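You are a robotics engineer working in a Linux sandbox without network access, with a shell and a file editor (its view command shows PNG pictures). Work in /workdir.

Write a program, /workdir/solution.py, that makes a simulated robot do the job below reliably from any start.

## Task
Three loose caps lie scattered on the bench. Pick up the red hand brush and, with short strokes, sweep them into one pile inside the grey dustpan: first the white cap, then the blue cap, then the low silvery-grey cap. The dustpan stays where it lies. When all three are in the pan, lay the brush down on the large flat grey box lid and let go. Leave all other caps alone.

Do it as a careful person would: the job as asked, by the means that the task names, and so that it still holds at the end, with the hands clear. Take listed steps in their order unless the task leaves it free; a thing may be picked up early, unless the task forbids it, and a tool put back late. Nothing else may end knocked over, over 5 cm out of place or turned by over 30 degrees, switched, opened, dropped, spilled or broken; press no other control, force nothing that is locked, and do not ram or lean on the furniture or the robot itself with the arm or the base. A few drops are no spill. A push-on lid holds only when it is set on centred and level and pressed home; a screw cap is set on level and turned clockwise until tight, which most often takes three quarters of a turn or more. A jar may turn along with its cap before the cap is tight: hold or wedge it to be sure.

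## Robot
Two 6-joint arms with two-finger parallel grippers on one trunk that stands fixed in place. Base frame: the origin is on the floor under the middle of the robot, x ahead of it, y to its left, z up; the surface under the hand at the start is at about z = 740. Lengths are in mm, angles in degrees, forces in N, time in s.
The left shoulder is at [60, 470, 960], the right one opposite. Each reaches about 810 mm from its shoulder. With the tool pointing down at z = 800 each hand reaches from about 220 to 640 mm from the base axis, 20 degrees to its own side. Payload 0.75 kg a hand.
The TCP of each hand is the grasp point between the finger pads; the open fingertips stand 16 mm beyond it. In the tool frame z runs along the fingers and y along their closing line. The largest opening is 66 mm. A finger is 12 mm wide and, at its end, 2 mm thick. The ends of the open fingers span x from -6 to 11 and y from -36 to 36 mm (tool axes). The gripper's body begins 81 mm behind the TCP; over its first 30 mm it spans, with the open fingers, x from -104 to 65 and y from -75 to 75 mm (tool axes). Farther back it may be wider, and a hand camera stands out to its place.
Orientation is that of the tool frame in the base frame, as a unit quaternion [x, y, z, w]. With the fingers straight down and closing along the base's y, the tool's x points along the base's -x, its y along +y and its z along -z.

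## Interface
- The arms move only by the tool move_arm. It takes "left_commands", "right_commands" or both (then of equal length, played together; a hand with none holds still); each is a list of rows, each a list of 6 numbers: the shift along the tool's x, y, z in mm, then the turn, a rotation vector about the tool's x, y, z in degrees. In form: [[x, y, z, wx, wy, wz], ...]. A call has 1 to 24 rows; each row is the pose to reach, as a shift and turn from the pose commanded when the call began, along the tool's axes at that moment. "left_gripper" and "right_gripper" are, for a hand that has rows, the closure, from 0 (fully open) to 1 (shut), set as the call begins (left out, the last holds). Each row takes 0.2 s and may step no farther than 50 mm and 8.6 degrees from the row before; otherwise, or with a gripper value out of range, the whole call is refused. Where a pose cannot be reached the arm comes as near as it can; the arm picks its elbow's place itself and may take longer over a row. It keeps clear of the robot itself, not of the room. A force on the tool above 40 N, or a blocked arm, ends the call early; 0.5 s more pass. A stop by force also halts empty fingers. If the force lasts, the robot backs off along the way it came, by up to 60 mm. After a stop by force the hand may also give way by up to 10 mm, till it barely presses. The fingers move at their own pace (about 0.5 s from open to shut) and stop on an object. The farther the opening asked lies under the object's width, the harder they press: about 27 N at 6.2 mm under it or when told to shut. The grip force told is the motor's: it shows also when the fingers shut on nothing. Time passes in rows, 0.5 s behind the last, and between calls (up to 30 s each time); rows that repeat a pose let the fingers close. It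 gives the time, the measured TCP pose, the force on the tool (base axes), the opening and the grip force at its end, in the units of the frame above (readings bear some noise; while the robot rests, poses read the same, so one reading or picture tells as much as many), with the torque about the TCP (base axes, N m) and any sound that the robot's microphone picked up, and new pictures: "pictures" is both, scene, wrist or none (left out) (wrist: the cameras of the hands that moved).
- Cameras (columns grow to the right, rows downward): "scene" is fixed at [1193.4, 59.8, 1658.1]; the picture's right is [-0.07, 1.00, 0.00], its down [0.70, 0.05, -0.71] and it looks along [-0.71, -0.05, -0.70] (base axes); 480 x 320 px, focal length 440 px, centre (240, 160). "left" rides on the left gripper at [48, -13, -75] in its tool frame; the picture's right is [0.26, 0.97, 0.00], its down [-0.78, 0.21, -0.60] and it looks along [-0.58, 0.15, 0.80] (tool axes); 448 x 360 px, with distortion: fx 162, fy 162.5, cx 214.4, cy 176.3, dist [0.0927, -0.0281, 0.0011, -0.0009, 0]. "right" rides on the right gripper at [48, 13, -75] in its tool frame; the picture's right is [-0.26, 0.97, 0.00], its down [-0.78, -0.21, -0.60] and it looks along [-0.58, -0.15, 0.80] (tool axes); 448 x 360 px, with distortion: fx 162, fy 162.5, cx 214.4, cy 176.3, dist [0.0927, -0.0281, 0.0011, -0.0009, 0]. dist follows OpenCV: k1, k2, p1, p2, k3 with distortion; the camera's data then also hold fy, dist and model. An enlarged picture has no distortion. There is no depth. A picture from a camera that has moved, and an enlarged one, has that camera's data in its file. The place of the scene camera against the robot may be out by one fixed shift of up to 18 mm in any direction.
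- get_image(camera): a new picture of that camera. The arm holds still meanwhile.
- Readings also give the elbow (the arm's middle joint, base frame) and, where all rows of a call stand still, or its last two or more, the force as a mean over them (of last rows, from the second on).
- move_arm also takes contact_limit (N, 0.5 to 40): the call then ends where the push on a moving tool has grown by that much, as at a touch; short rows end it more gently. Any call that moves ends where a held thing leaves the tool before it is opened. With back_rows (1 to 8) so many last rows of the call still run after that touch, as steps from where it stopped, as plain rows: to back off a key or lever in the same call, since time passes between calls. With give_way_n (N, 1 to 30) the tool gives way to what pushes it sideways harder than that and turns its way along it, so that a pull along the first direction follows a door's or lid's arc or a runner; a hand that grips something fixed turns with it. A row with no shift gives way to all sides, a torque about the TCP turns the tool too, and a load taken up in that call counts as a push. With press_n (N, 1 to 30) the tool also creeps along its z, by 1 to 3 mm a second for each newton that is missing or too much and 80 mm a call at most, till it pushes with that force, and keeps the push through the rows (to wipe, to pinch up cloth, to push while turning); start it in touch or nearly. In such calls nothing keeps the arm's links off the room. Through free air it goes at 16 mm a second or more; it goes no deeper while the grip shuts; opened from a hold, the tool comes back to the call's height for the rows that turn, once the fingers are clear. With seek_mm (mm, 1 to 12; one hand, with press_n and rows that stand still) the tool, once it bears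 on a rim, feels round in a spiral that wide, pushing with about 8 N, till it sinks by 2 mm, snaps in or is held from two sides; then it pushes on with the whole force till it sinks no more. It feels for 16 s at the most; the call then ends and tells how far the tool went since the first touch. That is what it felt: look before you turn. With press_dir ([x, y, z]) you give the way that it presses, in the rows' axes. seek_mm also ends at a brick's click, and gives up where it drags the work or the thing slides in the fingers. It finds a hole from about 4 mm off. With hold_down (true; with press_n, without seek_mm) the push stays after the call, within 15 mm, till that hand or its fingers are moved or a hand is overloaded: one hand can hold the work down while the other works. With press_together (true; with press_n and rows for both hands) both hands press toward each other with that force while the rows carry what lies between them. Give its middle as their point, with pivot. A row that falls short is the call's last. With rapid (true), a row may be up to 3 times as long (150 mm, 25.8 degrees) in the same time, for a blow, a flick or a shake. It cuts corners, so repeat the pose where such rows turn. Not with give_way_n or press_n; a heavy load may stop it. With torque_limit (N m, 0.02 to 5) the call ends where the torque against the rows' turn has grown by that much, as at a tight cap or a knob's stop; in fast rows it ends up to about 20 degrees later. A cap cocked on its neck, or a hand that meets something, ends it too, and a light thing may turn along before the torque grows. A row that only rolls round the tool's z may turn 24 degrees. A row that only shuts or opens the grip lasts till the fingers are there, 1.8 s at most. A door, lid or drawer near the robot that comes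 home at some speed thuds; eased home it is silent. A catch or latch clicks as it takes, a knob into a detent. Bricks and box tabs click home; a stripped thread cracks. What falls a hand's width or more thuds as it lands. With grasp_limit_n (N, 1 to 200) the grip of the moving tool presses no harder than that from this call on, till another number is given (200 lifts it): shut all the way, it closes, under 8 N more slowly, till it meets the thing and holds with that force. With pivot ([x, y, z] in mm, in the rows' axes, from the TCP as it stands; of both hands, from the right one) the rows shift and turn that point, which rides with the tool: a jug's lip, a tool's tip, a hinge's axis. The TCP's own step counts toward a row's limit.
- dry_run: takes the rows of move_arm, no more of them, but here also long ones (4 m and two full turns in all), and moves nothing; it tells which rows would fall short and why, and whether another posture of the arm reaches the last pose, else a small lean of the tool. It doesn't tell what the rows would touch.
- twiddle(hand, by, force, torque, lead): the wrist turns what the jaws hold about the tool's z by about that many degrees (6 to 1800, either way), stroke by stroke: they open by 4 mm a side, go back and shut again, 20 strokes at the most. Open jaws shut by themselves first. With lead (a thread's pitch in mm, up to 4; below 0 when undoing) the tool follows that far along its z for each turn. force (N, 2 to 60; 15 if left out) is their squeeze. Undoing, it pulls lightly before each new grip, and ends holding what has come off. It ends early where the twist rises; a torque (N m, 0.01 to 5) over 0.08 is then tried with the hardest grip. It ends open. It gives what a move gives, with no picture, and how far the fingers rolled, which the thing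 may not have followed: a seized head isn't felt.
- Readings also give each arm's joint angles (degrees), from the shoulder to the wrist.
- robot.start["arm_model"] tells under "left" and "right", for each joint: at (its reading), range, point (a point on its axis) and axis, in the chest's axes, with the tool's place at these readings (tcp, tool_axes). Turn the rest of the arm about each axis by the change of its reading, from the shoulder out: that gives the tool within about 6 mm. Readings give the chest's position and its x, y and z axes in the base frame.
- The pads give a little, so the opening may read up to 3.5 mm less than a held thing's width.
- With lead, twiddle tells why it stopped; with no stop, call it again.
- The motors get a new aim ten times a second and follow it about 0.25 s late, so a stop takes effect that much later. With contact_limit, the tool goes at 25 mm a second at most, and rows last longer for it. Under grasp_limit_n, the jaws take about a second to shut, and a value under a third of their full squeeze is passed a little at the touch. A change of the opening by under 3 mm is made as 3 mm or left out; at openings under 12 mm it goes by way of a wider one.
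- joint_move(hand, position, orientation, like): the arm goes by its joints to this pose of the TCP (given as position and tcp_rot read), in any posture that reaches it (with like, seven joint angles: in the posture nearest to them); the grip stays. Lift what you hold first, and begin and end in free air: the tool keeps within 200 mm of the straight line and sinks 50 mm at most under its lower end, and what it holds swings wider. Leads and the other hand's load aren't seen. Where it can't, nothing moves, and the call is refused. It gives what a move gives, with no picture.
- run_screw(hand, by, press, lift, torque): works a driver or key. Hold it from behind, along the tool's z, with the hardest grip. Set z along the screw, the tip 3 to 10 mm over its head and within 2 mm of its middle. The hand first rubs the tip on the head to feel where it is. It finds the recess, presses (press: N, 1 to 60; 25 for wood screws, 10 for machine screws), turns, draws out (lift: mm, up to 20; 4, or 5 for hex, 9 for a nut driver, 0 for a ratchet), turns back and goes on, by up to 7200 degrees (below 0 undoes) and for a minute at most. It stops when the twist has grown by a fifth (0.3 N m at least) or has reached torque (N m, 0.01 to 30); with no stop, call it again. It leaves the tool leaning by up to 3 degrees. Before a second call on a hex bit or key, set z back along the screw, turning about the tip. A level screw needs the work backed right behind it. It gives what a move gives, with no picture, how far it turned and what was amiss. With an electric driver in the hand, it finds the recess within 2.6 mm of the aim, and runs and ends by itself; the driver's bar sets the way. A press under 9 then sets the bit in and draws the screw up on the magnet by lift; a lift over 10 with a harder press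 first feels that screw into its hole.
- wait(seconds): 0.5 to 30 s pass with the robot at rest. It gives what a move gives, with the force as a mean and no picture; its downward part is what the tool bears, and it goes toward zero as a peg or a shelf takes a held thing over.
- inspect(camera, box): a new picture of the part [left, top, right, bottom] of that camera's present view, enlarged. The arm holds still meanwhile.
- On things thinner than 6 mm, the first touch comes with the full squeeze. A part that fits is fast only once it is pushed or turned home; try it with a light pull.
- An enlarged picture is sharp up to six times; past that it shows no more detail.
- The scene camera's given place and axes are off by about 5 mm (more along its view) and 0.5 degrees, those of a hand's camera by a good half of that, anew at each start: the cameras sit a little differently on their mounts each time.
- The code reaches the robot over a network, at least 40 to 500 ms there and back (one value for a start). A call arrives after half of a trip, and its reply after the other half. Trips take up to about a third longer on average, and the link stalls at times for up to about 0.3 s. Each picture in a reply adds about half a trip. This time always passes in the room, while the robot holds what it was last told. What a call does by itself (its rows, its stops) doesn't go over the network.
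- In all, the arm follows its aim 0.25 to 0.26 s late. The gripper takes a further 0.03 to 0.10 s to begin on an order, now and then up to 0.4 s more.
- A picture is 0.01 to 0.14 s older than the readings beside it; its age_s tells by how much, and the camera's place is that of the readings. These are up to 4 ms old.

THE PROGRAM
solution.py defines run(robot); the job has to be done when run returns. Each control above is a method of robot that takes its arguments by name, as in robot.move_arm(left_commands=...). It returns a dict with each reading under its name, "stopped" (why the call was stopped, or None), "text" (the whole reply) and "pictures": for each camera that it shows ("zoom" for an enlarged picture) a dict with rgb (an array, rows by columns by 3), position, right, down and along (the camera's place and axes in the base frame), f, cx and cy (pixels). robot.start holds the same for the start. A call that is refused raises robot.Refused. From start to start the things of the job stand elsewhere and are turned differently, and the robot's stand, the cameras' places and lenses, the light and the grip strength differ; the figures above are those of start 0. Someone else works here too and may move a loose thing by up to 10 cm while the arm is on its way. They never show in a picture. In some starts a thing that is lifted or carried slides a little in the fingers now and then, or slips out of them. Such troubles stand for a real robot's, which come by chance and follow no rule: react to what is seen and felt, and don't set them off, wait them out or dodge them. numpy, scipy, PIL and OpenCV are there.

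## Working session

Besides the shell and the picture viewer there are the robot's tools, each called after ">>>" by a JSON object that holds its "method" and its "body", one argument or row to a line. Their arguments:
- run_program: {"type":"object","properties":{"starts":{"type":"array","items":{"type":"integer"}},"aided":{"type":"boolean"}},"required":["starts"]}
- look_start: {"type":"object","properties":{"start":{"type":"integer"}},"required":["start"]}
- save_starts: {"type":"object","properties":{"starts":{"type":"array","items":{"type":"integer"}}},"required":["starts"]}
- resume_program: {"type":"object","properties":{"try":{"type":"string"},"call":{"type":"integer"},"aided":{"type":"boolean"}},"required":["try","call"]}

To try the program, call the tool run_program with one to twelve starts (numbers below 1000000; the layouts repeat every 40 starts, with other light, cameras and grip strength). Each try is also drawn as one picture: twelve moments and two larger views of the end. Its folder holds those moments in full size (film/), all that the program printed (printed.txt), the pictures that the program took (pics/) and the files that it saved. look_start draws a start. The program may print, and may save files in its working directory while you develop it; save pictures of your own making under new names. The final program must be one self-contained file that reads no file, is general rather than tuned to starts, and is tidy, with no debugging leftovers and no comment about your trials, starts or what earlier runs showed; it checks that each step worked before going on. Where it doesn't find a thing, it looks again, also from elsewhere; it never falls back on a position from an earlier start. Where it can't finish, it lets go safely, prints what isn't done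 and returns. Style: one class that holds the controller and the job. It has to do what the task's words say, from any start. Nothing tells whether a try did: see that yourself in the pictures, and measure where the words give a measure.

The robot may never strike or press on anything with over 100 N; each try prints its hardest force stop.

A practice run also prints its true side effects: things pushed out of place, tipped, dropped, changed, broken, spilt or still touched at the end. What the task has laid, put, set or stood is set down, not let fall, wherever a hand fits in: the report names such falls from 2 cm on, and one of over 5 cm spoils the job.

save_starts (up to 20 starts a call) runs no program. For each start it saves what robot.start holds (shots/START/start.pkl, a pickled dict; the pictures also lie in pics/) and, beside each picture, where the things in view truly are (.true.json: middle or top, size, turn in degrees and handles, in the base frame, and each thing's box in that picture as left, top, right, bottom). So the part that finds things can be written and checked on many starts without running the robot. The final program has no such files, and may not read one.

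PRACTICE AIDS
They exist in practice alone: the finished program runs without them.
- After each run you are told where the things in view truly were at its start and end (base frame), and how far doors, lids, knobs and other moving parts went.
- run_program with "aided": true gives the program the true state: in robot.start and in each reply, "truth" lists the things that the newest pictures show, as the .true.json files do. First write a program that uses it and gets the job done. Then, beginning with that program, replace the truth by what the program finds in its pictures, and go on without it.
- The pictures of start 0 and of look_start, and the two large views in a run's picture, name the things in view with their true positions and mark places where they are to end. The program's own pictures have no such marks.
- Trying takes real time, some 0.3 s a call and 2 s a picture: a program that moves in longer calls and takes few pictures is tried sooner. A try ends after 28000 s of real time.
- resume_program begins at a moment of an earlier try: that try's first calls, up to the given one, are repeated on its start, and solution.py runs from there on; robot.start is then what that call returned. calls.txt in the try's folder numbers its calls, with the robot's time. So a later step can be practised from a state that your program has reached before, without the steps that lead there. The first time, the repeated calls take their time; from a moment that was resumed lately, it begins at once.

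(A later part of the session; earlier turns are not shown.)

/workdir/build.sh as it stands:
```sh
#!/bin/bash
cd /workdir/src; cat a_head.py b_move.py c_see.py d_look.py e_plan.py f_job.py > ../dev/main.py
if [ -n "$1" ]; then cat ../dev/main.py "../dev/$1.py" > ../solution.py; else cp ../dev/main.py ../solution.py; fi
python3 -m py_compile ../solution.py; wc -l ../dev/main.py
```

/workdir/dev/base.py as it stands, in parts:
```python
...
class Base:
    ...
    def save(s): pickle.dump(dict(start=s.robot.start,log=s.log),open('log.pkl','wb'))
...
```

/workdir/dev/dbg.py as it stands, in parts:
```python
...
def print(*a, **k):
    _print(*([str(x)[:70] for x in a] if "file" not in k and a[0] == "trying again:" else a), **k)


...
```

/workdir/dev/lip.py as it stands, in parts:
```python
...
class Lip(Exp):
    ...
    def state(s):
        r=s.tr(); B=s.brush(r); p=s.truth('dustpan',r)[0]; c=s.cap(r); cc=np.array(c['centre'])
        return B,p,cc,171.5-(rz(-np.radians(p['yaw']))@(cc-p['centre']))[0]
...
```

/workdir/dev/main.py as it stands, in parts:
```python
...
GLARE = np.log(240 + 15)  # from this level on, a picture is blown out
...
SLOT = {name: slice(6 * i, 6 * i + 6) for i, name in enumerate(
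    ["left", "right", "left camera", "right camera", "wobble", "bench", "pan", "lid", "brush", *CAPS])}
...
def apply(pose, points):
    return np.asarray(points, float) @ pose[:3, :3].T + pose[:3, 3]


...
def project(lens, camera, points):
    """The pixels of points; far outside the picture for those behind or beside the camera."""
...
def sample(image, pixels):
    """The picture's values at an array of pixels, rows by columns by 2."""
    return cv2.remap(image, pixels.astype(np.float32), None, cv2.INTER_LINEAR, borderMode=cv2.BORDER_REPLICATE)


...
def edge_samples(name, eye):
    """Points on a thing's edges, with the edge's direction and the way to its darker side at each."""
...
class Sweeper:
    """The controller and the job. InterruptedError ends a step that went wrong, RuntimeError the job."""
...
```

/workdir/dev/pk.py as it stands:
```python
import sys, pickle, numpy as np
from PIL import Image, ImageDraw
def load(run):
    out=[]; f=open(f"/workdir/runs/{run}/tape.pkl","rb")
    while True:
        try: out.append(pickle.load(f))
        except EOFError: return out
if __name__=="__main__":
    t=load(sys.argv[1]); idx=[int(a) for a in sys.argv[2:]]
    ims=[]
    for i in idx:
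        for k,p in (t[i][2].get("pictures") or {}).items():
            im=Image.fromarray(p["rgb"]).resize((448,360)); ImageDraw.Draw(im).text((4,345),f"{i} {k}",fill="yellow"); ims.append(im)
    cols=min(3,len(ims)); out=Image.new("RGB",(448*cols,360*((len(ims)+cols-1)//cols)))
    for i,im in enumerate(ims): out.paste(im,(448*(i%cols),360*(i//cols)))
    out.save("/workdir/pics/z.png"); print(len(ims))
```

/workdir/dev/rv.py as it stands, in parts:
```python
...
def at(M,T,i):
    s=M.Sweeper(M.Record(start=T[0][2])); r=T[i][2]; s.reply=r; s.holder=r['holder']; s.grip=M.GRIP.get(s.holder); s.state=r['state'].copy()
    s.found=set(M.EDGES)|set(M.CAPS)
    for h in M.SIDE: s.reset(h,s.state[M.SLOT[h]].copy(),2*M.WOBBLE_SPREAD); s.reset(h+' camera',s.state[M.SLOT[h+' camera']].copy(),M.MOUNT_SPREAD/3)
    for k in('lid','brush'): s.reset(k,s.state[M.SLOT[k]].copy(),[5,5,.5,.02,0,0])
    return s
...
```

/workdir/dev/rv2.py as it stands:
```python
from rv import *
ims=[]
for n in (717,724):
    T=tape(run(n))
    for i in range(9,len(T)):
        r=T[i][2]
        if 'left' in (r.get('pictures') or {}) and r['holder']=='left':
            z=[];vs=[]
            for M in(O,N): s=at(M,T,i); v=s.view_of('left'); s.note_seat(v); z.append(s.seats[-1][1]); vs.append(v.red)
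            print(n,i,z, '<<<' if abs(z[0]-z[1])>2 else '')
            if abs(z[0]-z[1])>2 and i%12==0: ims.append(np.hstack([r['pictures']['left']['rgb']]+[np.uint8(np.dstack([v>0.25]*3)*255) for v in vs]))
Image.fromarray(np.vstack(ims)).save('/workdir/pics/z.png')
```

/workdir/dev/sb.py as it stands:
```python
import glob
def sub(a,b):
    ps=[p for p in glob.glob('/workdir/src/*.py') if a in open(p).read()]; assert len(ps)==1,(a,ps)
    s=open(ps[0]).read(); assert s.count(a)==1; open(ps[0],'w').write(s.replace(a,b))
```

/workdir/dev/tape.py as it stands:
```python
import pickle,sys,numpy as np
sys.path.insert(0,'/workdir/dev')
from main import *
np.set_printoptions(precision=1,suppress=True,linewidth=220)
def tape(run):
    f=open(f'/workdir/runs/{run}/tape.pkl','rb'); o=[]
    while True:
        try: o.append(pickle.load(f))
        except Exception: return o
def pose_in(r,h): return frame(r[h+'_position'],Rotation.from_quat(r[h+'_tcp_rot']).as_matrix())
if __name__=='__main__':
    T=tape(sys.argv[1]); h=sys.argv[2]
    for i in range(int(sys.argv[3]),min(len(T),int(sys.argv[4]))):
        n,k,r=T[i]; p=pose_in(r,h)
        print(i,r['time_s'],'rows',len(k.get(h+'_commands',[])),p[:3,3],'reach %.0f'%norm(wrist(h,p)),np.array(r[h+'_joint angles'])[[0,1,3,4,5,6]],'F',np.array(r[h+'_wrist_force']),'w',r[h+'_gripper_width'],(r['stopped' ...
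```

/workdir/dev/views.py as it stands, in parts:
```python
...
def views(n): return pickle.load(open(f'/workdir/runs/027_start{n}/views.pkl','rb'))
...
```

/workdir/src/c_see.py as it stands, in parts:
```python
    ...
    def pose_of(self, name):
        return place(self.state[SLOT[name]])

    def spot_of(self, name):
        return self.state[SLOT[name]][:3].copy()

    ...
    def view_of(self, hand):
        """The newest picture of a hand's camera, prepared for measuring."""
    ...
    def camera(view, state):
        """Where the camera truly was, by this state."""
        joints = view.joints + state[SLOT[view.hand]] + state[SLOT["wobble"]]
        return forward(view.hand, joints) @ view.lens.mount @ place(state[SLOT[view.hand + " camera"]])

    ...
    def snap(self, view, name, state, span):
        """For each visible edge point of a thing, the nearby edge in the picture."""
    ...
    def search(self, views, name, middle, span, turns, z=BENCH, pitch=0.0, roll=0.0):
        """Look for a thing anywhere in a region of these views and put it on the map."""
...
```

```bash
cd /workdir/dev; sed -i 's/for n in (717,724)/for n in (684,)/' rv2.py; OMP_NUM_THREADS=1 python3 rv2.py 2>&1 | grep -B2 -A2 '<<<' | head -40
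```

```text
684 140 [3.5, 3.5] 
684 142 [3.5, 3.5] 
684 144 [-8.5, 3.5] <<<
684 145 [2.5, 2.5] 
684 146 [2.5, 2.5] 
```

>>> {"method": "run_program", "body": {
  "starts": [1025,1030],
  "aided": true
}}

```text
start 1025: the program ran to its end; ended at 952 s after 335 calls; force stops 0; side effects: none; picture: runs/098_start1025/film.png
truly, at the start (base frame, mm): hand brush middle [320.0, -291.0, 779.0], turned 32.0 degrees; ribbed cap middle [614.0, 99.0, 753.0], turned -161.0 degrees; dustpan middle [604.0, 387.0, 772.0], turned 165.0 degrees; ribbed cap middle [400.0, 110.0, 753.0], turned -90.0 degrees; short-shot cap middle [293.0, 202.0, 748.0], turned -39.0 degrees; packing box lid middle [590.0, -190.0, 749.0], turned -90.0 degrees
truly, at the end (base frame, mm): hand brush middle [321.0, -503.0, 779.0], turned 16.0 degrees; ribbed cap middle [586.0, 400.0, 757.0], turned -115.0 degrees; dustpan middle [604.0, 387.0, 772.0], turned 165.0 degrees; ribbed cap middle [534.0, 373.0, 757.0], turned -78.0 degrees; short-shot cap middle [534.0, 430.0, 753.0], turned -64.0 degrees; packing box lid middle [591.0, -191.0, 749.0], turned -90.0 degrees; marker pen middle [490.0, -550.0, 749.0], turned -70.0 degrees; sponge middle [590.0, -540.0, 756.0]
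truly, parts that move: mould release spray button slides from 0 (shut) to 3 (open) mm: -0 at the start, -0 to -0 on the way, -0 at the end; mould cleaner spray button slides from 0 (shut) to 3 (open) mm: -0 at the start, -0 to -0 on the way, -0 at the end; right bench drawer slides from 0 (shut) to 360 (open) mm: 0 at the start, 0 to 0 on the way, 0 at the end; left bench drawer slides from 0 (shut) to 360 (open) mm: 0 at the start, 0 to 0 on the way, 0 at the end; power off button slides from 0 (shut) to 3 (open) mm: -0 at the start, -0 to -0 on the way, -0 at the end; rust guard spray button slides from 0 (shut) to 3 (open) mm: -0 at the start, -0 to -0 on the way, -0 at the end
trying again: the brush isn't where it was
trying again: the brush isn't where it was
stopping: not found: lid; not done: the brush isn't on the lid
calls 335 swept 3 laid False wall 764

start 1030: the program ran to its end; ended at 519 s after 175 calls; force stops 0; side effects: none; picture: runs/098_start1030/film.png
truly, at the start (base frame, mm): hand brush middle [266.0, -277.0, 779.0], turned 71.0 degrees; ribbed cap middle [556.0, -84.0, 753.0], turned 59.0 degrees; dustpan middle [611.0, 285.0, 772.0], turned 121.0 degrees; ribbed cap middle [380.0, 3.0, 753.0], turned 20.0 degrees; short-shot cap middle [320.0, 110.0, 748.0], turned 33.0 degrees; packing box lid middle [561.0, -350.0, 749.0], turned -90.0 degrees; left bench drawer middle [333.0, 150.0, 616.0], slid to 0.0 (shut 0.0, open 360.0)
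truly, at the end (base frame, mm): hand brush middle [357.0, 297.0, 779.0], turned -74.0 degrees; dustpan middle [611.0, 285.0, 772.0], turned 121.0 degrees; ribbed cap middle [380.0, 3.0, 753.0], turned 20.0 degrees; short-shot cap middle [320.0, 110.0, 748.0], turned 33.0 degrees; packing box lid middle [561.0, -350.0, 749.0], turned -90.0 degrees; marker pen middle [490.0, -650.0, 749.0], turned -70.0 degrees; sponge middle [590.0, -640.0, 756.0]
truly, parts that move: left bench drawer slides from 0 (shut) to 360 (open) mm: 0 at the start, 0 to 0 on the way, 0 at the end; right bench drawer slides from 0 (shut) to 360 (open) mm: 0 at the start, 0 to 0 on the way, 0 at the end; mould cleaner spray button slides from 0 (shut) to 3 (open) mm: -0 at the start, -0 to -0 on the way, -0 at the end
trying again: the brush isn't where it was
stopping: the white cap isn't to be seen; not done: the white cap isn't in the pan, the blue cap isn't in the pan, the grey cap isn't in the pan, the brush isn't on the lid
calls 175 swept 0 laid False wall 438
```

```bash
cd /workdir/runs; grep -v "look \|sweep_stroke\|track_caps" 098_start1030/log.txt | cut -c1-170 | head -60; echo ------; grep -v "sweep_stroke\|track_caps" 098_start1025/log.txt | cut -c1-150 | tail -48
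```

```text
[7 21s] search_brush True brush[ 262 -277]/70/r0/z-2 e[-4  0]/-1.0
[7 21s] survey 
   brush[ 262 -278]/70/r0/z-3 e[-4 -1]/-1.1
   pan[524 433]/-59 e[2 1]/-0.1
   lid[ 558 -349]/90 e[-3  1]/0.1
   bench[201 503]/-0
   white[553 -85] e[-3 -1]
   blue[379   4] e[-1  1]
   grey[320 108] e[ 0 -2]
   offs [-0.5 -0.1 -0.1  2.7 -1.3  0.4 -0.5 -0.2 -0.2  1.6  0.9 -0.4]
[9 42s] check_brush right True brush[ 262 -278]/71/r0/z-2 e[-4 -1]/-0.2
[13 50s] take right w 35.5 seat 0/0
[23 70s] put brush[ 340 -140]/-90/r0/z0 e[-5  5]/-1.0
[25 78s] check_brush left True brush[ 342 -149]/-90/r0/z-2 e[-3 -4]/-1.2
[31 89s] settle 1/0
[31 89s] take left w 21.4 seat 1/0
[32 94s] find_cap white[553 -85] e[-3 -1] pan[523 434]/-59 e[0 2]/-0.1 door 895 age 3 seat 0/0 w 21.4
[32 94s] next_stroke white at [ 460.3 -240.3] dir 68 turn 128 L 115.0 hold [  1. 116.  14. -14.]  price 25.4
[35 108s] find_cap white[597  21] e[-2 -4] pan[523 434]/-59 e[0 2]/-0.1 door 895 age 4 seat -0/0 w 21.4 OFF along -0 side -2
[35 108s] next_stroke white at [ 392.1 -147.7] dir -164 turn -105 L 85.0 hold [ -1.  60.   3. -14.]  price 22.6
[38 118s] find_cap white[515 -11] e[ -3 -11] pan[523 434]/-59 e[0 2]/-0.1 door 895 age 5 seat -2/2 w 21.4 OFF along 3 side 9
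[38 118s] next_stroke white at [ 377.7 -234.8] dir 91 turn 150 L 110.0 hold [  1.  60.   3. -14.]  price 21.1
[41 129s] find_cap white[517  98] e[ 3 -6] pan[523 434]/-59 e[0 2]/-0.1 door 895 age 6 seat -3/4 w 21.4 OFF along -1 side -4
[42 132s] find_pan pan[526 431]/-59 e[ 3 -1]/0.2
[43 135s] find_cap white[516 100] e[ 2 -4] pan[526 431]/-59 e[ 3 -1]/0.3 door 895 age 1 seat -3/4 w 21.4
[43 135s] next_stroke white at [ 277.8 -179.8] dir 136 turn -165 L 120.0 hold [  1. 116.  14. -28.]  price 19.2
[46 146s] find_cap white[432 179] e[ 1 -4] pan[526 431]/-59 e[ 3 -1]/0.3 door 895 age 2 seat 0/4 w 21.4 OFF along -4 side 1
[46 146s] next_stroke white at [ 166.3 -210.9] dir 129 turn -172 L 105.0 hold [  1. 120.  25.   0.]  price 16.4
[49 157s] find_cap white[368 260] e[ 2 -3] pan[525 431]/-59 e[ 3 -1]/0.2 door 895 age 0 seat 0/4 w 21.4 OFF along -2 side -1
[49 157s] next_stroke white at [  65.  -222.8] dir 106 turn 165 L 85.0 hold [-1. 25.  3. 14.]  price 13.7
[53 174s] find_cap white[343 344] e[ 1 -1] pan[524 429]/-59 e[ 1 -3]/0.0 door 922 age 0 seat -1/8 w 21.4 OFF along 3 side 1
[53 174s] next_stroke white at [ -20.2 -198.6] dir 106 turn 165 L 70.0 hold [-1. 25.  3. 28.]  price 11.5
[71 214s] put brush[360 300]/-75/r0/z0 e[16 -8]/14.0
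[72 218s] check_brush left False brush[360 300]/-75/r0/z0 e[16 -8]/14.0
[72 218s] take raised the brush isn't where it was
[74 222s] search_brush True brush[389 310]/-86/r90/z17 e[45  2]/2.7
[74 222s] find_brush brush[389 310]/-86/r90/z17 e[45  2]/2.7
[75 229s] check_brush left True brush[388 309]/-86/r90/z17 e[44  1]/2.6
[89 268s] search_brush True brush[480 202]/-60/r90/z19 e[41 19]/2.1
[89 268s] find_brush brush[480 202]/-60/r90/z19 e[41 19]/2.1
[91 275s] check_brush left True brush[479 202]/-60/r90/z19 e[40 19]/2.0
[102 300s] search_brush True brush[414 156]/-60/r180/z70 e[ 6 -6]/0.8
[102 300s] find_brush brush[414 156]/-60/r180/z70 e[ 6 -6]/0.8
[104 306s] check_brush left True brush[414 158]/-60/r180/z70 e[ 6 -4]/0.8
[118 345s] search_brush True brush[493  82]/0/r0/z-1 e[-1 -4]/-0.6
[118 345s] find_brush brush[493  82]/0/r0/z-1 e[-1 -4]/-0.6
[119 350s] check_brush left True brush[491  82]/0/r0/z-2 e[-3 -4]/-0.8
[126 366s] settle 1/2
[126 366s] take left w 21.4 seat 1/2
[146 413s] put brush[360 300]/-75/r0/z0 e[3 3]/-1.0
[173 511s] find_cap raised the white cap isn't to be seen
------
[223 662s] look left {'pan': True, 'bench': None, 'lid': None}
[223 662s] find_cap grey[313 400] e[12  8] pan[445 430]/-15 e[ 7 -1]/0.4 door 945 age 0 seat 11/12 w 21.6 OFF along 2 side -5
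[233 682s] put brush[440 200]/-75/r0/z0 e[1 7]/-1.0
[234 686s] look left {'pan': None, 'bench': None, 'lid': None}
[234 686s] check_brush left True brush[447 197]/-74/r0/z0 e[8 4]/0.0
[240 699s] settle -1/-4
[240 699s] take left w 21.3 seat -1/-4
[240 699s] next_stroke grey at [-120.7  -62.7] dir 30 turn 45 L 105.0 hold [ -1. 120.  25. -14.]  price 8.0
[244 714s] look left {'pan': True, 'bench': None, 'lid': None}
[244 714s] find_cap grey[392 437] e[ 10 -20] pan[446 431]/-15 e[ 7 -1]/0.3 door 945 age 0 seat 1/0 w 21.6 OFF along -18 side -7
[244 714s] next_stroke grey at [-54.  -7.] dir 0 turn 15 L 65.0 hold [-1. 60.  3.  0.] MOUNT gap 26 price 5.9
[247 723s] look left {'pan': True, 'bench': None, 'lid': None}
[247 723s] find_cap grey[400 450] e[ 6 -7] pan[446 431]/-15 e[ 8 -1]/0.4 door 945 age 0 seat 2/4 w 21.6 OFF along -3 side 13
[247 723s] next_stroke grey at [-49.6   7. ] dir -7 turn 7 L 100.0 hold [-1. 60.  3.  0.] MOUNT gap 21 price 5.6
[251 733s] look left {'pan': True, 'bench': None, 'lid': None}
[251 733s] find_cap grey[438 451] e[ 6 -4] pan[446 432]/-15 e[8 0]/0.3 door 945 age 0 seat 5/6 w 21.6 OFF along 1 side 6
[251 733s] next_stroke grey at [-12.3  16.7] dir -15 turn 0 L 95.0 hold [ -1.  60.   3. -14.]  price 2.6
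[254 744s] look left {'pan': True, 'bench': True, 'lid': None}
[254 744s] find_cap grey[524 439] e[3 5] pan[445 433]/-15 e[6 1]/0.4 door 945 age 0 seat 5/6 w 21.6 OFF along -9 side 10
[254 744s] next_stroke grey at [74.8 25.9] dir -37 turn -23 L 20.0 hold [-1. 92.  3.  0.]  price 1.2
[257 754s] look left {'pan': True, 'bench': True, 'lid': None}
[268 772s] put brush[340 380]/90/r0/z0 e[ 1 -3]/2.0
[269 775s] look left {'pan': True, 'bench': True, 'lid': None}
[269 775s] find_cap grey[542 433] e[8 3] pan[446 433]/-15 e[7 1]/0.5 door 945 age 0 seat -9/12 w 65.8 OFF along -2 side 6
[270 778s] look left {'pan': True, 'bench': True, 'lid': None}
[270 778s] check_brush left True brush[345 384]/87/r0/z-2 e[6 1]/-0.7
[276 789s] settle 1/-0
[276 789s] take left w 21.6 seat 1/-0
[276 789s] next_stroke grey at [93.4 24. ] stays
[286 812s] put brush[400 -20]/0/r0/z0 e[4 0]/0.0
[289 822s] look right {'pan': None, 'bench': None, 'lid': None}
[290 825s] look right {'pan': None, 'bench': None, 'lid': True}
[290 825s] find_lid lid[ 317 -507]/-0 e[-274 -316]/90.0
[291 829s] look right {'pan': None, 'bench': None, 'lid': None}
[291 829s] check_brush right True brush[403 -23]/0/r0/z-6 e[ 7 -3]/0.1
[298 843s] take right w 35.6 seat 0/0
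[310 864s] put brush[ 317 -507]/15/r0/z18 e[-4 -4]/-0.9
[311 868s] look right {'pan': None, 'bench': None, 'lid': None}
[312 870s] look right {'pan': None, 'bench': None, 'lid': None}
[312 870s] search_brush True brush[ 308 -506]/16/r0/z9 e[-13  -3]/0.2
[312 870s] find_brush brush[ 308 -506]/16/r0/z9 e[-13  -3]/0.2
[313 874s] look right {'pan': None, 'bench': None, 'lid': None}
[314 877s] look right {'pan': None, 'bench': None, 'lid': None}
[315 881s] look right {'pan': None, 'bench': True, 'lid': None}
[319 896s] look left {'pan': None, 'bench': None, 'lid': False}
[320 898s] look left {'pan': None, 'bench': None, 'lid': False}
[333 948s] survey raised not found: lid
[333 948s] find_lid raised not found: lid
```

View /workdir/runs/098_start1030/film.png

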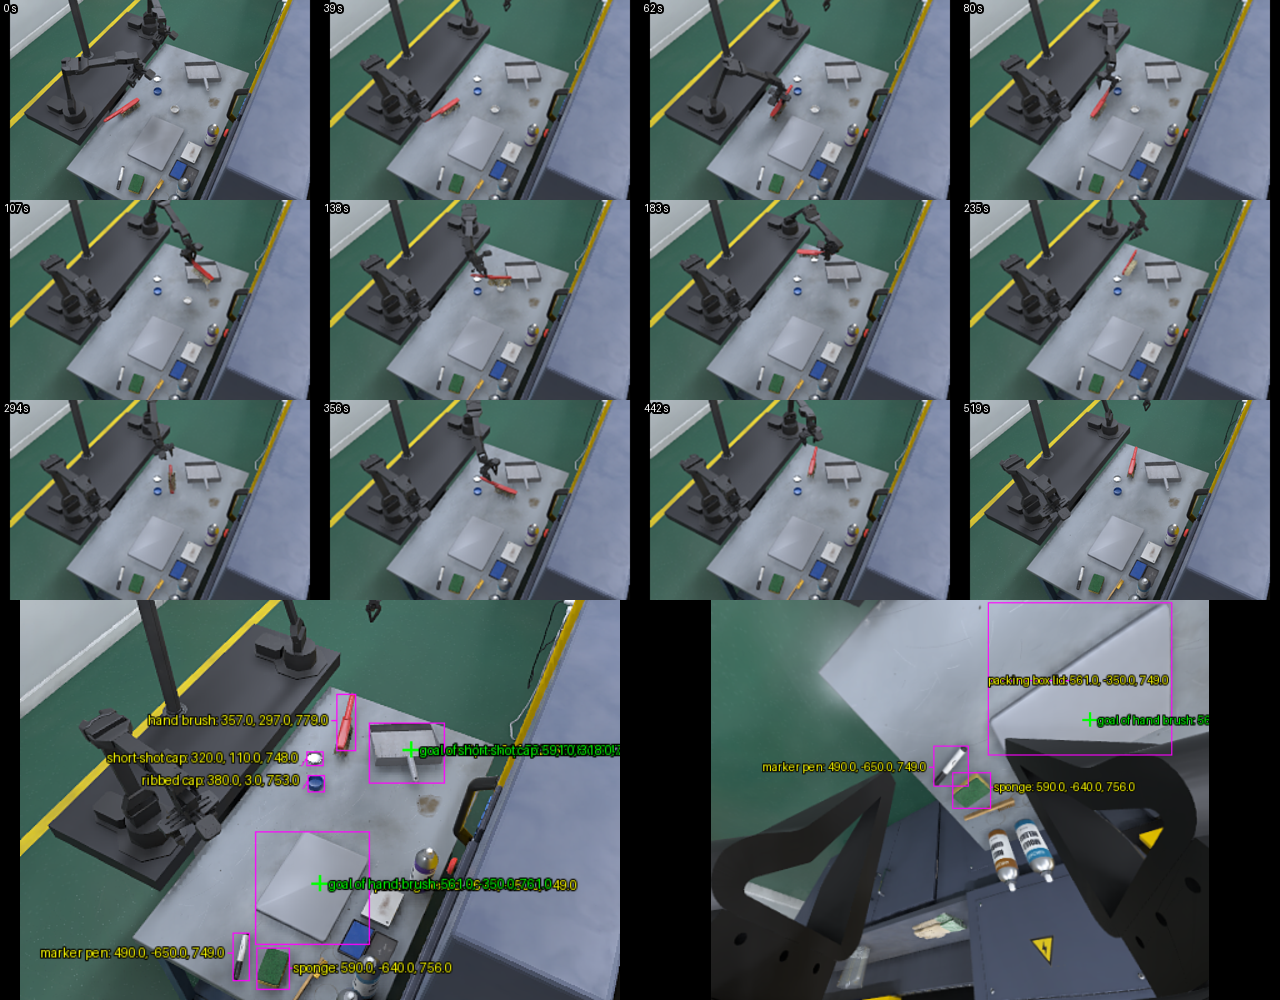

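```bash
cd /workdir/dev; grep "look \|track_caps" ../runs/098_start1030/log.txt | sed -n '22,90p' | cut -c1-80 | awk '{printf "%s | ", $0} END {print ""}' | cut -c1-2500; python3 - <<'EOF'
from tape import *
T=tape('098_start1030')
for i in range(50,175):
    r=T[i][2]
    if r.get('truth'):
        c=[t for t in r['truth'] if 'ribbed' in t['name'] and t.get('centre',t.get('top'))[1]>100]
        if c: print(i,[np.round(t.get('centre',t.get('top'))).tolist() for t in c],end='; ')
print([i for i in range(53,75) if T[i][2].get('pictures')])
EOF
python3 pk.py 098_start1030 53 56 60 72 74 147
```

```text
[74 222s] look left {'pan': True, 'bench': True, 'lid': None} | [75 229s] look left {'pan': True, 'bench': True, 'lid': None} | [88 265s] look left {'pan': True, 'bench': True, 'lid': None} | [89 268s] look left {'pan': True, 'bench': None, 'lid': True} | [91 275s] look left {'pan': True, 'bench': True, 'lid': None} | [101 297s] look left {'pan': True, 'bench': True, 'lid': None} | [102 300s] look left {'pan': True, 'bench': True, 'lid': None} | [104 306s] look left {'pan': True, 'bench': None, 'lid': True} | [117 342s] look left {'pan': None, 'bench': True, 'lid': True} | [118 345s] look left {'pan': None, 'bench': None, 'lid': True} | [119 350s] look left {'pan': None, 'bench': None, 'lid': True} | [127 369s] look left {'pan': True, 'bench': True, 'lid': None} | [127 369s] track_caps [] | [128 375s] look left {'pan': True, 'bench': None, 'lid': None} | [128 375s] track_caps [] | [129 379s] look left {'pan': True, 'bench': None, 'lid': None} | [129 379s] track_caps [] | [130 382s] look left {'pan': True, 'bench': None, 'lid': None} | [130 382s] track_caps [] | [132 390s] look left {'pan': True, 'bench': None, 'lid': None} | [132 390s] track_caps [] | [147 415s] look left {'pan':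 True, 'bench': True, 'lid': None} | [147 415s] track_caps [] | [148 419s] look left {'pan': True, 'bench': True, 'lid': None} | [148 419s] track_caps [] | [149 422s] look left {'pan': None, 'bench': True, 'lid': None} | [149 422s] track_caps [] | [150 426s] look left {'pan': True, 'bench': None, 'lid': None} | [150 426s] track_caps [] | [151 428s] look left {'pan': True, 'bench': True, 'lid': None} | [151 428s] track_caps [] | [152 434s] look left {'pan': None, 'bench': True, 'lid': None} | [152 434s] track_caps [] | [153 438s] look left {'pan': True, 'bench': True, 'lid': None} | [153 438s] track_caps [] | [154 442s] look left {'pan': True, 'bench': True, 'lid': None} | [154 442s] track_caps [] | [155 445s] look left {'pan': True, 'bench': True, 'lid': True} | [155 445s] track_caps ['grey'] | [156 448s] look left {'pan': True, 'bench': None, 'lid': None} | [156 448s] track_caps [] | [157 452s] look left {'pan': True, 'bench': True, 'lid': None} | [157 452s] track_caps [] | [158 454s] look left {'pan': True, 'bench': True, 'lid': None} | [158 454s] track_caps [] | [159 458s] look left {'pan': True, 'bench': True, 'lid': None} | [159 458s] track_caps [] | [160 462s] look left {'pan': True, 'bench': True, 'lid': None} | [160 462s] track_caps ['blue', 'grey'] | [161 467s] look left {
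50 [[366.0, 263.0, 753.0]]; 51 [[366.0, 263.0, 753.0]]; 52 [[342.0, 345.0, 753.0]]; 53 [[342.0, 345.0, 753.0]]; 54 [[342.0, 345.0, 753.0]]; 55 [[324.0, 413.0, 753.0]]; 56 [[324.0, 413.0, 753.0]]; 57 [[324.0, 413.0, 753.0]]; 58 [[324.0, 413.0, 753.0]]; 59 [[324.0, 413.0, 753.0]]; 60 [[324.0, 413.0, 753.0]]; 61 [[324.0, 413.0, 753.0]]; 62 [[324.0, 413.0, 753.0]]; 63 [[324.0, 413.0, 753.0]]; 64 [[324.0, 413.0, 753.0]]; 65 [[324.0, 413.0, 753.0]]; 66 [[324.0, 413.0, 753.0]]; 67 [[324.0, 413.0, 753.0]]; 68 [[324.0, 413.0, 753.0]]; 69 [[324.0, 413.0, 753.0]]; 70 [[307.0, 606.0, 81.0]]; 71 [[289.0, 713.0, 13.0]]; 72 [[289.0, 713.0, 13.0]]; 73 [[289.0, 713.0, 13.0]]; 74 [[289.0, 713.0, 13.0]]; 75 [[289.0, 713.0, 13.0]]; 76 [[289.0, 713.0, 13.0]]; 77 [[289.0, 713.0, 13.0]]; 78 [[289.0, 713.0, 13.0]]; 79 [[289.0, 713.0, 13.0]]; 80 [[289.0, 713.0, 13.0]]; 81 [[289.0, 713.0, 13.0]]; 82 [[289.0, 713.0, 13.0]]; 83 [[289.0, 713.0, 13.0]]; 84 [[289.0, 713.0, 13.0]]; 85 [[289.0, 713.0, 13.0]]; 86 [[289.0, 713.0, 13.0]]; 87 [[289.0, 713.0, 13.0]]; 88 [[289.0, 713.0, 13.0]]; 89 [[289.0, 713.0, 13.0]]; 90 [[289.0, 713.0, 13.0]]; 91 [[289.0, 713.0, 13.0]]; 92 [[289.0, 713.0, 13.0]]; 93 [[289.0, 713.0, 13.0]]; 94 [[289.0, 713.0, 13.0]]; 95 [[289.0, 713.0, 13.0]]; 96 [[289.0, 713.0, 13.0]]; 97 [[289.0, 713.0, 13.0]]; 98 [[289.0, 713.0, 13.0]]; 99 [[289.0, 713.0, 13.0]]; 100 [[289.0, 713.0, 13.0]]; 101 [[289.0, 713.0, 13.0]]; 102 [[289.0, 713.0, 13.0]]; 103 [[289.0, 713.0, 13.0]]; 104 [[289.0, 713.0, 13.0]]; 105 [[289.0, 713.0, 13.0]]; 106 [[289.0, 713.0, 13.0]]; 107 [[289.0, 713.0, 13.0]]; 108 [[289.0, 713.0, 13.0]]; 109 [[289.0, 713.0, 13.0]]; 110 [[289.0, 713.0, 13.0]]; 111 [[289.0, 713.0, 13.0]]; 112 [[289.0, 713.0, 13.0]]; 113 [[289.0, 713.0, 13.0]]; 114 [[289.0, 713.0, 13.0]]; 115 [[289.0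, 713.0, 13.0]]; 116 [[289.0, 713.0, 13.0]]; 117 [[289.0, 713.0, 13.0]]; 118 [[289.0, 713.0, 13.0]]; 119 [[289.0, 713.0, 13.0]]; 120 [[289.0, 713.0, 13.0]]; 121 [[289.0, 713.0, 13.0]]; 122 [[289.0, 713.0, 13.0]]; 123 [[289.0, 713.0, 13.0]]; 124 [[289.0, 713.0, 13.0]]; 125 [[289.0, 713.0, 13.0]]; 126 [[289.0, 713.0, 13.0]]; 127 [[289.0, 713.0, 13.0]]; 128 [[289.0, 713.0, 13.0]]; 129 [[289.0, 713.0, 13.0]]; 130 [[289.0, 713.0, 13.0]]; 131 [[289.0, 713.0, 13.0]]; 132 [[289.0, 713.0, 13.0]]; 133 [[289.0, 713.0, 13.0]]; 134 [[289.0, 713.0, 13.0]]; 135 [[289.0, 713.0, 13.0]]; 136 [[289.0, 713.0, 13.0]]; 137 [[289.0, 713.0, 13.0]]; 138 [[289.0, 713.0, 13.0]]; 139 [[289.0, 713.0, 13.0]]; 140 [[289.0, 713.0, 13.0]]; 141 [[289.0, 713.0, 13.0]]; 142 [[289.0, 713.0, 13.0]]; 143 [[289.0, 713.0, 13.0]]; 144 [[289.0, 713.0, 13.0]]; 145 [[289.0, 713.0, 13.0]]; 146 [[289.0, 713.0, 13.0]]; 147 [[289.0, 713.0, 13.0]]; 148 [[289.0, 713.0, 13.0]]; 149 [[289.0, 713.0, 13.0]]; 150 [[289.0, 713.0, 13.0]]; 151 [[289.0, 713.0, 13.0]]; 152 [[289.0, 713.0, 13.0]]; 153 [[289.0, 713.0, 13.0]]; 154 [[289.0, 713.0, 13.0]]; 155 [[289.0, 713.0, 13.0]]; 156 [[289.0, 713.0, 13.0]]; 157 [[289.0, 713.0, 13.0]]; 158 [[289.0, 713.0, 13.0]]; 159 [[289.0, 713.0, 13.0]]; 160 [[289.0, 713.0, 13.0]]; 161 [[289.0, 713.0, 13.0]]; 162 [[289.0, 713.0, 13.0]]; 163 [[289.0, 713.0, 13.0]]; 164 [[289.0, 713.0, 13.0]]; 165 [[289.0, 713.0, 13.0]]; 166 [[289.0, 713.0, 13.0]]; 167 [[289.0, 713.0, 13.0]]; 168 [[289.0, 713.0, 13.0]]; 169 [[289.0, 713.0, 13.0]]; 170 [[289.0, 713.0, 13.0]]; 171 [[289.0, 713.0, 13.0]]; 172 [[289.0, 713.0, 13.0]]; 173 [[289.0, 713.0, 13.0]]; 174 [[289.0, 713.0, 13.0]]; [53, 54, 59, 60, 61, 62, 63, 64, 65, 66, 68, 72, 73, 74]
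5
```

View /workdir/pics/z.png

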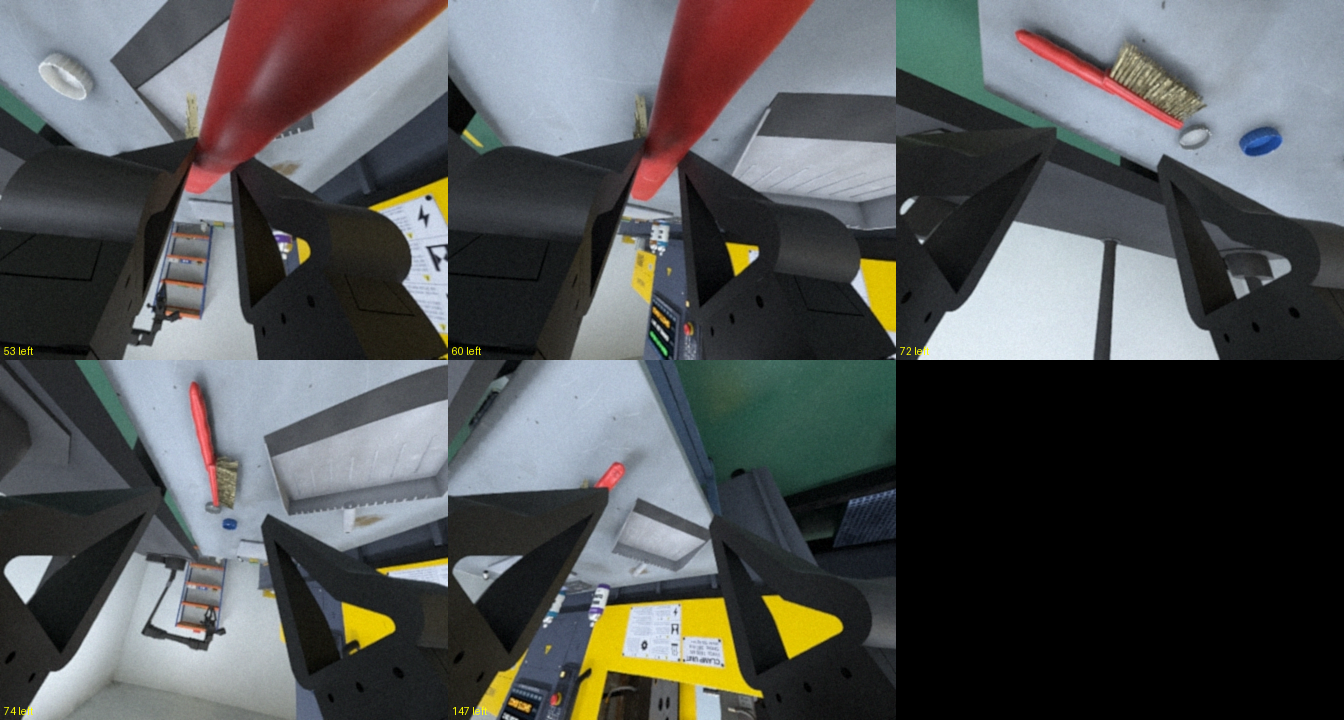

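```bash
cd /workdir/dev; python3 tape.py 098_start1030 left 54 72 | cut -c1-170; python3 - <<'EOF'
from tape import *
T=tape('098_start1030')
for i in range(52,73):
    r=T[i][2]
    c=[t for t in r['truth'] if 'brush' in t['name']]
    print(i,[(np.round(t.get('centre',t.get('top'))).tolist(),t.get('yaw'),{k:v for k,v in t.items() if k in('tilt','size','pitch')}) for t in c], {k:v for k,v in T[i][1].items() if 'commands' not in k}, r['text'][:0])
print([t for t in T[60][2]['truth'] if 'brush' in t['name']])
EOF
python3 pk.py 098_start1030 54 59 62 64 66 68
```

```text
54 182.7 rows 21 [423.2 277.1 922.3] reach 564 [  26.2   47.2   54.3    4.5  124.5 -128.1] F [-23.7  11.3  -3.3] w 21.6 
55 186.4 rows 14 [403.3 353.4 827.8] reach 518 [  17.5   48.8   73.6    2.4  109.  -136.8] F [-19.7   6.7   1.7] w 21.4 
56 190.8 rows 18 [341.4 344.3 950.5] reach 308 [  5.6 -11.4 130.   35.5  57.1 -91. ] F [13.5 -1.5 -2.8] w 21.4 
57 193.0 rows 7 [340.8 337.  852.9] reach 270 [   6.4    3.   138.3   51.    40.5 -112.9] F [1.9 1.1 8.1] w 21.6 
58 194.3 rows 3 [340.1 337.  851.1] reach 270 [   6.4    3.3  138.4   51.    40.5 -113. ] F [ 2.2 -0.2  4.6] w 21.8 
59 195.6 rows 3 [339.7 336.6 823.5] reach 263 [   6.3    8.6  139.7   58.7   36.6 -122.3] F [2.1 0.5 6.3] w 21.9 
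60 197.1 rows 3 [341.9 336.6 815. ] reach 263 [   6.1   10.6  139.7   61.7   35.7 -126.6] F [-9.4  0.9  5.8] w 21.9 
61 198.6 rows 3 [345.2 336.7 812.4] reach 264 [   5.9   11.4  139.6   63.6   35.3 -128.6] F [-13.    2.4  13. ] w 21.9 
62 200.1 rows 3 [343.9 335.5 807.8] reach 263 [   6.    12.5  139.7   65.1   35.1 -129.9] F [ 3.2  3.  14.4] w 21.9 
63 201.6 rows 3 [343.1 334.6 803.7] reach 263 [   6.    13.4  139.8   66.3   35.  -131.2] F [-1.8  3.8 14.4] w 21.9 
64 203.1 rows 3 [343.6 334.4 797.7] reach 263 [   6.    14.7  139.8   68.3   34.5 -133.8] F [-1.8  2.  14.4] w 21.9 
65 204.6 rows 3 [344.  333.8 793.6] reach 263 [   6.2   15.5  139.8   69.9   33.9 -135.7] F [ 3.   2.9 12.2] w 21.9 
66 206.5 rows 3 [343.2 335.  785.7] reach 263 [   6.    17.3  139.9   72.    33.6 -138.3] F [-0.6 -1.6 10.7] w 19.1 
67 207.8 rows 2 [342.4 335.2 787.9] reach 262 [   6.    16.7  139.9   70.8   33.7 -137. ] F [  8.5  -0.7 -12.8] w 19.1 
68 208.7 rows 1 [342.7 335.2 788. ] reach 262 [   6.    16.7  140.    71.2   33.5 -137.5] F [ 8.   1.3 -4.1] w 19.1 
69 210.3 rows 3 [342.1 335.2 787.8] reach 262 [   6.    16.7  140.    71.1   33.5 -137.3] F [ 4.2 -0.5 -0.7] w 24.4 
70 211.9 rows 3 [341.6 335.4 787.5] reach 262 [   6.    16.7  140.    70.7   33.6 -137. ] F [ 1.1 -0.6 -2.5] w 66.0 
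71 213.9 rows 6 [341.9 337.8 860.1] reach 270 [   6.3    1.4  138.4   50.4   40.8 -111.5] F [ -1.3   1.  -11.2] w 66.0 
52 [([380.0, 296.0, 788.0], -164.0, {'size': [284.0, 36.0, 78.0], 'tilt': 15})] {} 
53 [([591.0, 399.0, 907.0], -104.0, {'size': [284.0, 36.0, 78.0], 'tilt': 13})] {'pictures': 'wrist'} 
54 [([381.0, 283.0, 885.0], -169.0, {'size': [284.0, 36.0, 78.0], 'tilt': 30})] {'pictures': 'wrist'} 
55 [([357.0, 355.0, 794.0], -165.0, {'size': [284.0, 36.0, 78.0], 'tilt': 28})] {} 
56 [([354.0, 315.0, 910.0], -74.0, {'size': [284.0, 36.0, 78.0], 'tilt': 16})] {} 
57 [([354.0, 310.0, 811.0], -74.0, {'size': [284.0, 36.0, 78.0], 'tilt': 14})] {} 
58 [([353.0, 310.0, 810.0], -74.0, {'size': [284.0, 36.0, 78.0], 'tilt': 14})] {'grasp_limit_n': 10.0, 'left_gripper': 1.0} 
59 [([354.0, 306.0, 787.0], -74.0, {'size': [284.0, 36.0, 78.0], 'tilt': 4})] {'pictures': 'wrist'} 
60 [([357.0, 305.0, 780.0], -75.0, {'size': [284.0, 36.0, 78.0], 'tilt': 1})] {'pictures': 'wrist'} 
61 [([360.0, 305.0, 779.0], -74.0, {'size': [284.0, 36.0, 78.0], 'tilt': 1})] {'pictures': 'wrist'} 
62 [([359.0, 305.0, 779.0], -74.0, {'size': [284.0, 36.0, 78.0], 'tilt': 1})] {'pictures': 'wrist'} 
63 [([357.0, 304.0, 779.0], -74.0, {'size': [284.0, 36.0, 78.0], 'tilt': 1})] {'pictures': 'wrist'} 
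64 [([358.0, 305.0, 779.0], -74.0, {'size': [284.0, 36.0, 78.0], 'tilt': 1})] {'pictures': 'wrist'} 
65 [([358.0, 305.0, 779.0], -74.0, {'size': [284.0, 36.0, 78.0], 'tilt': 2})] {'pictures': 'wrist'} 
66 [([359.0, 306.0, 779.0], -73.0, {'size': [284.0, 36.0, 78.0], 'tilt': 5})] {'pictures': 'wrist'} 
67 [([358.0, 306.0, 781.0], -73.0, {'size': [284.0, 36.0, 78.0], 'tilt': 5})] {} 
68 [([358.0, 306.0, 781.0], -73.0, {'size': [284.0, 36.0, 78.0], 'tilt': 5})] {'pictures': 'wrist'} 
69 [([360.0, 306.0, 778.0], -79.0, {'size': [284.0, 36.0, 78.0], 'tilt': 22})] {'grasp_limit_n': 200, 'left_gripper': 0.6348484848484848} 
70 [([344.0, 308.0, 758.0], -89.0, {'size': [284.0, 36.0, 78.0], 'tilt': 90})] {'grasp_limit_n': 200, 'left_gripper': 0.0} 
71 [([344.0, 308.0, 758.0], -89.0, {'size': [284.0, 36.0, 78.0], 'tilt': 90})] {} 
72 [([344.0, 308.0, 758.0], -89.0, {'size': [284.0, 36.0, 78.0], 'tilt': 90})] {'pictures': 'wrist'} 
[{'name': 'hand brush', 'centre': [357.0, 305.0, 780.0], 'size': [284.0, 36.0, 78.0], 'yaw': -75.0, 'tilt': 1, 'foot_top_z': [740.0, 821.0], 'handles': [[334.0, 386.0, 805.0]]}]
6
```

View /workdir/pics/z.png

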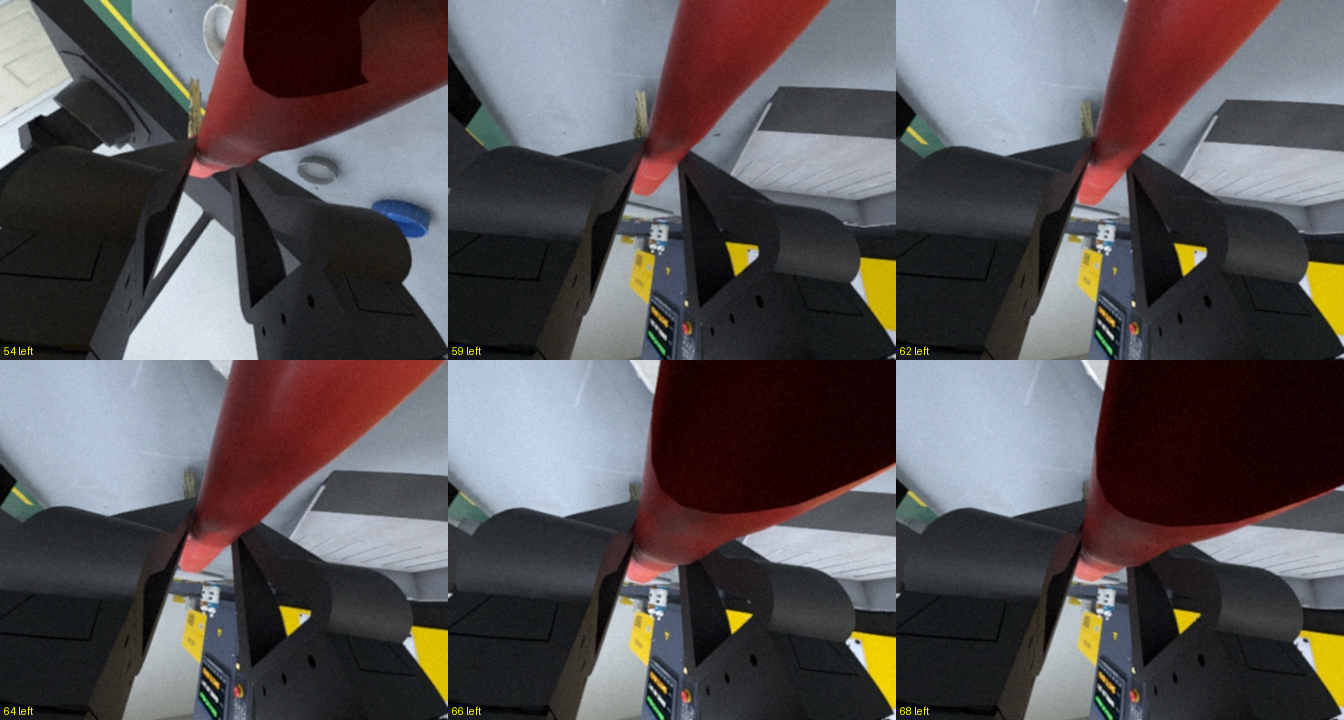

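```bash
cd /workdir/dev; head -14 ../runs/098_start1025/log.txt | cut -c1-150; cat > rv3.py <<'EOF'
from rv import *
T=tape('098_start1025'); ims=[]
for i in (1,2,3,7,290,313):
    s=at(N,T,i); s.state[N.SLOT['lid']]=T[290][2]['state'][N.SLOT['lid']]
    if i<9:
        for h in N.SIDE: s.state[N.SLOT[h]]=T[9][2]['state'][N.SLOT[h]]; s.state[N.SLOT[h+' camera']]=T[9][2]['state'][N.SLOT[h+' camera']]
    v=s.view_of('right'); p,px,nm,vis=s.snap(v,'lid',s.state,3); print(i,len(p),vis)
    im=T[i][2]['pictures']['right']['rgb'].copy()
    cam=s.camera(v,s.state); pts,_,_=N.edge_samples('lid',None)
    for q in N.project(v.lens,cam,N.apply(s.pose_of('lid'),pts)):
        if abs(q).max()<1000: cv2.circle(im,tuple(int(round(x)) for x in q),1,(255,0,0),-1)
    for q in px: cv2.circle(im,tuple(int(round(x)) for x in q),2,(0,0,255),-1)
    ims.append(im)
Image.fromarray(np.vstack([np.hstack(ims[:3]),np.hstack(ims[3:])])).save('/workdir/pics/z.png')
EOF
OMP_NUM_THREADS=1 python3 rv3.py
```

```text
[7 23s] search_brush True brush[ 317 -280]/33/r0/z-2 e[-3 11]/0.8
[7 23s] survey 
   brush[ 317 -280]/33/r0/z-2 e[-3 11]/0.7
   pan[447 436]/-14 e[8 4]/0.8
   lid[ 333 -495]/1 e[-257 -305]/-88.5
   bench[203 601]/0
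   white[627 102] e[13  3]
   blue[412 113] e[12  3]
   grey[307 208] e[14  6]
   offs [ 0.  -0.1 -0.2 -1.1 -2.1  1.1 -0.  -0.2 -0.1  2.   1.3  1.9]
[9 44s] look right {'pan': None, 'bench': None, 'lid': True}
[9 44s] check_brush right True brush[ 306 -282]/33/r0/z-1 e[-14   9]/0.9
[13 52s] take right w 35.6 seat 0/0
[22 67s] put brush[400 -60]/0/r0/z0 e[-18   6]/2.0
1 4 23
2 2 3
3 3 4
7 2 4
290 22 23
313 18 21
```

View /workdir/pics/z.png

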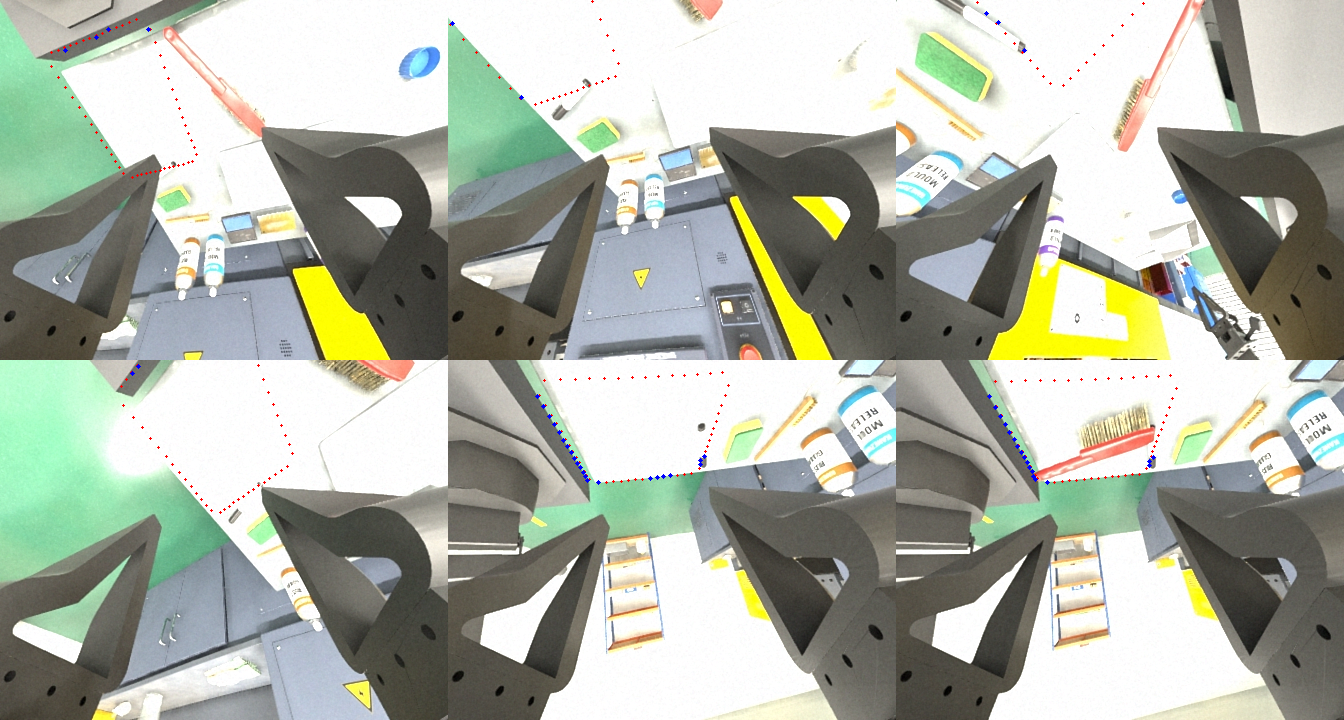

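```bash
cd /workdir/dev; cat > ed4.py <<'EOF'
from sb import sub
sub('''        if name == "lid":  # it is about as light as the bench round it, so glare hides its edges
''','''        if name == "lid":  # it has the colour of the bench round it, so glare hides its edges
''')
sub('''            inside, *outside = sample(view.grey, beside)
            visible &= (inside - np.maximum(*outside) < 0.35) & (good | (profile.min(1) < GLARE - 0.03))
''','''            inside, *outside = sample(view.colour, beside)
            visible &= ((inside - np.maximum(*outside)).max(-1) < 0.35) & (good | (profile.min(1) < GLARE - 0.03))
''')
EOF
PYTHONPATH=. python3 ed4.py; cd ..; ./build.sh dbg; cd dev; cat > sv.py <<'EOF'
from rv import *
import time
def survey(M,T,both=False):
    s=M.Sweeper(M.Record(start=T[0][2])); views=[]
    for i in range(1,8):
        s.reply=T[i][2]; views+=[s.view_of(h) for h in M.SIDE]
    left,right=views[0::2],views[1::2]
    s.search(left,"pan",(520,300),(300,320),M.ALL_ROUND); s.search(left,"bench",(210,500),(80,220),np.arange(-3,4)*2*M.DEG)
    out=[]
    for vs in (right,left):
        k=s.state.copy(),s.cov.copy(); t=time.time()
        ok=s.search(vs,"lid",(560,-300),(220,300),np.arange(0,180,3)*M.DEG); out.append((ok,s.spot_of('lid')[:2].round(),round(time.time()-t,1)))
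        s.state,s.cov=k
    return out
for r in sys.argv[1:]:
    T=tape(r); tr=[t for i in range(8) for t in T[i][2].get('truth',[]) if 'lid' in t['name']]
    print(r,tr[0]['centre'] if tr else None,survey(N,T))
EOF
OMP_NUM_THREADS=1 python3 sv.py 098_start1025 098_start1030
```

```text
1838 ../dev/main.py
098_start1025 [590.0, -190.0, 749.0] [(False, array([0., 0.]), 0.6), (True, array([ 605., -183.]), 0.7)]
098_start1030 [561.0, -350.0, 749.0] [(True, array([ 557., -346.]), 0.9), (True, array([ 549., -352.]), 0.7)]
```

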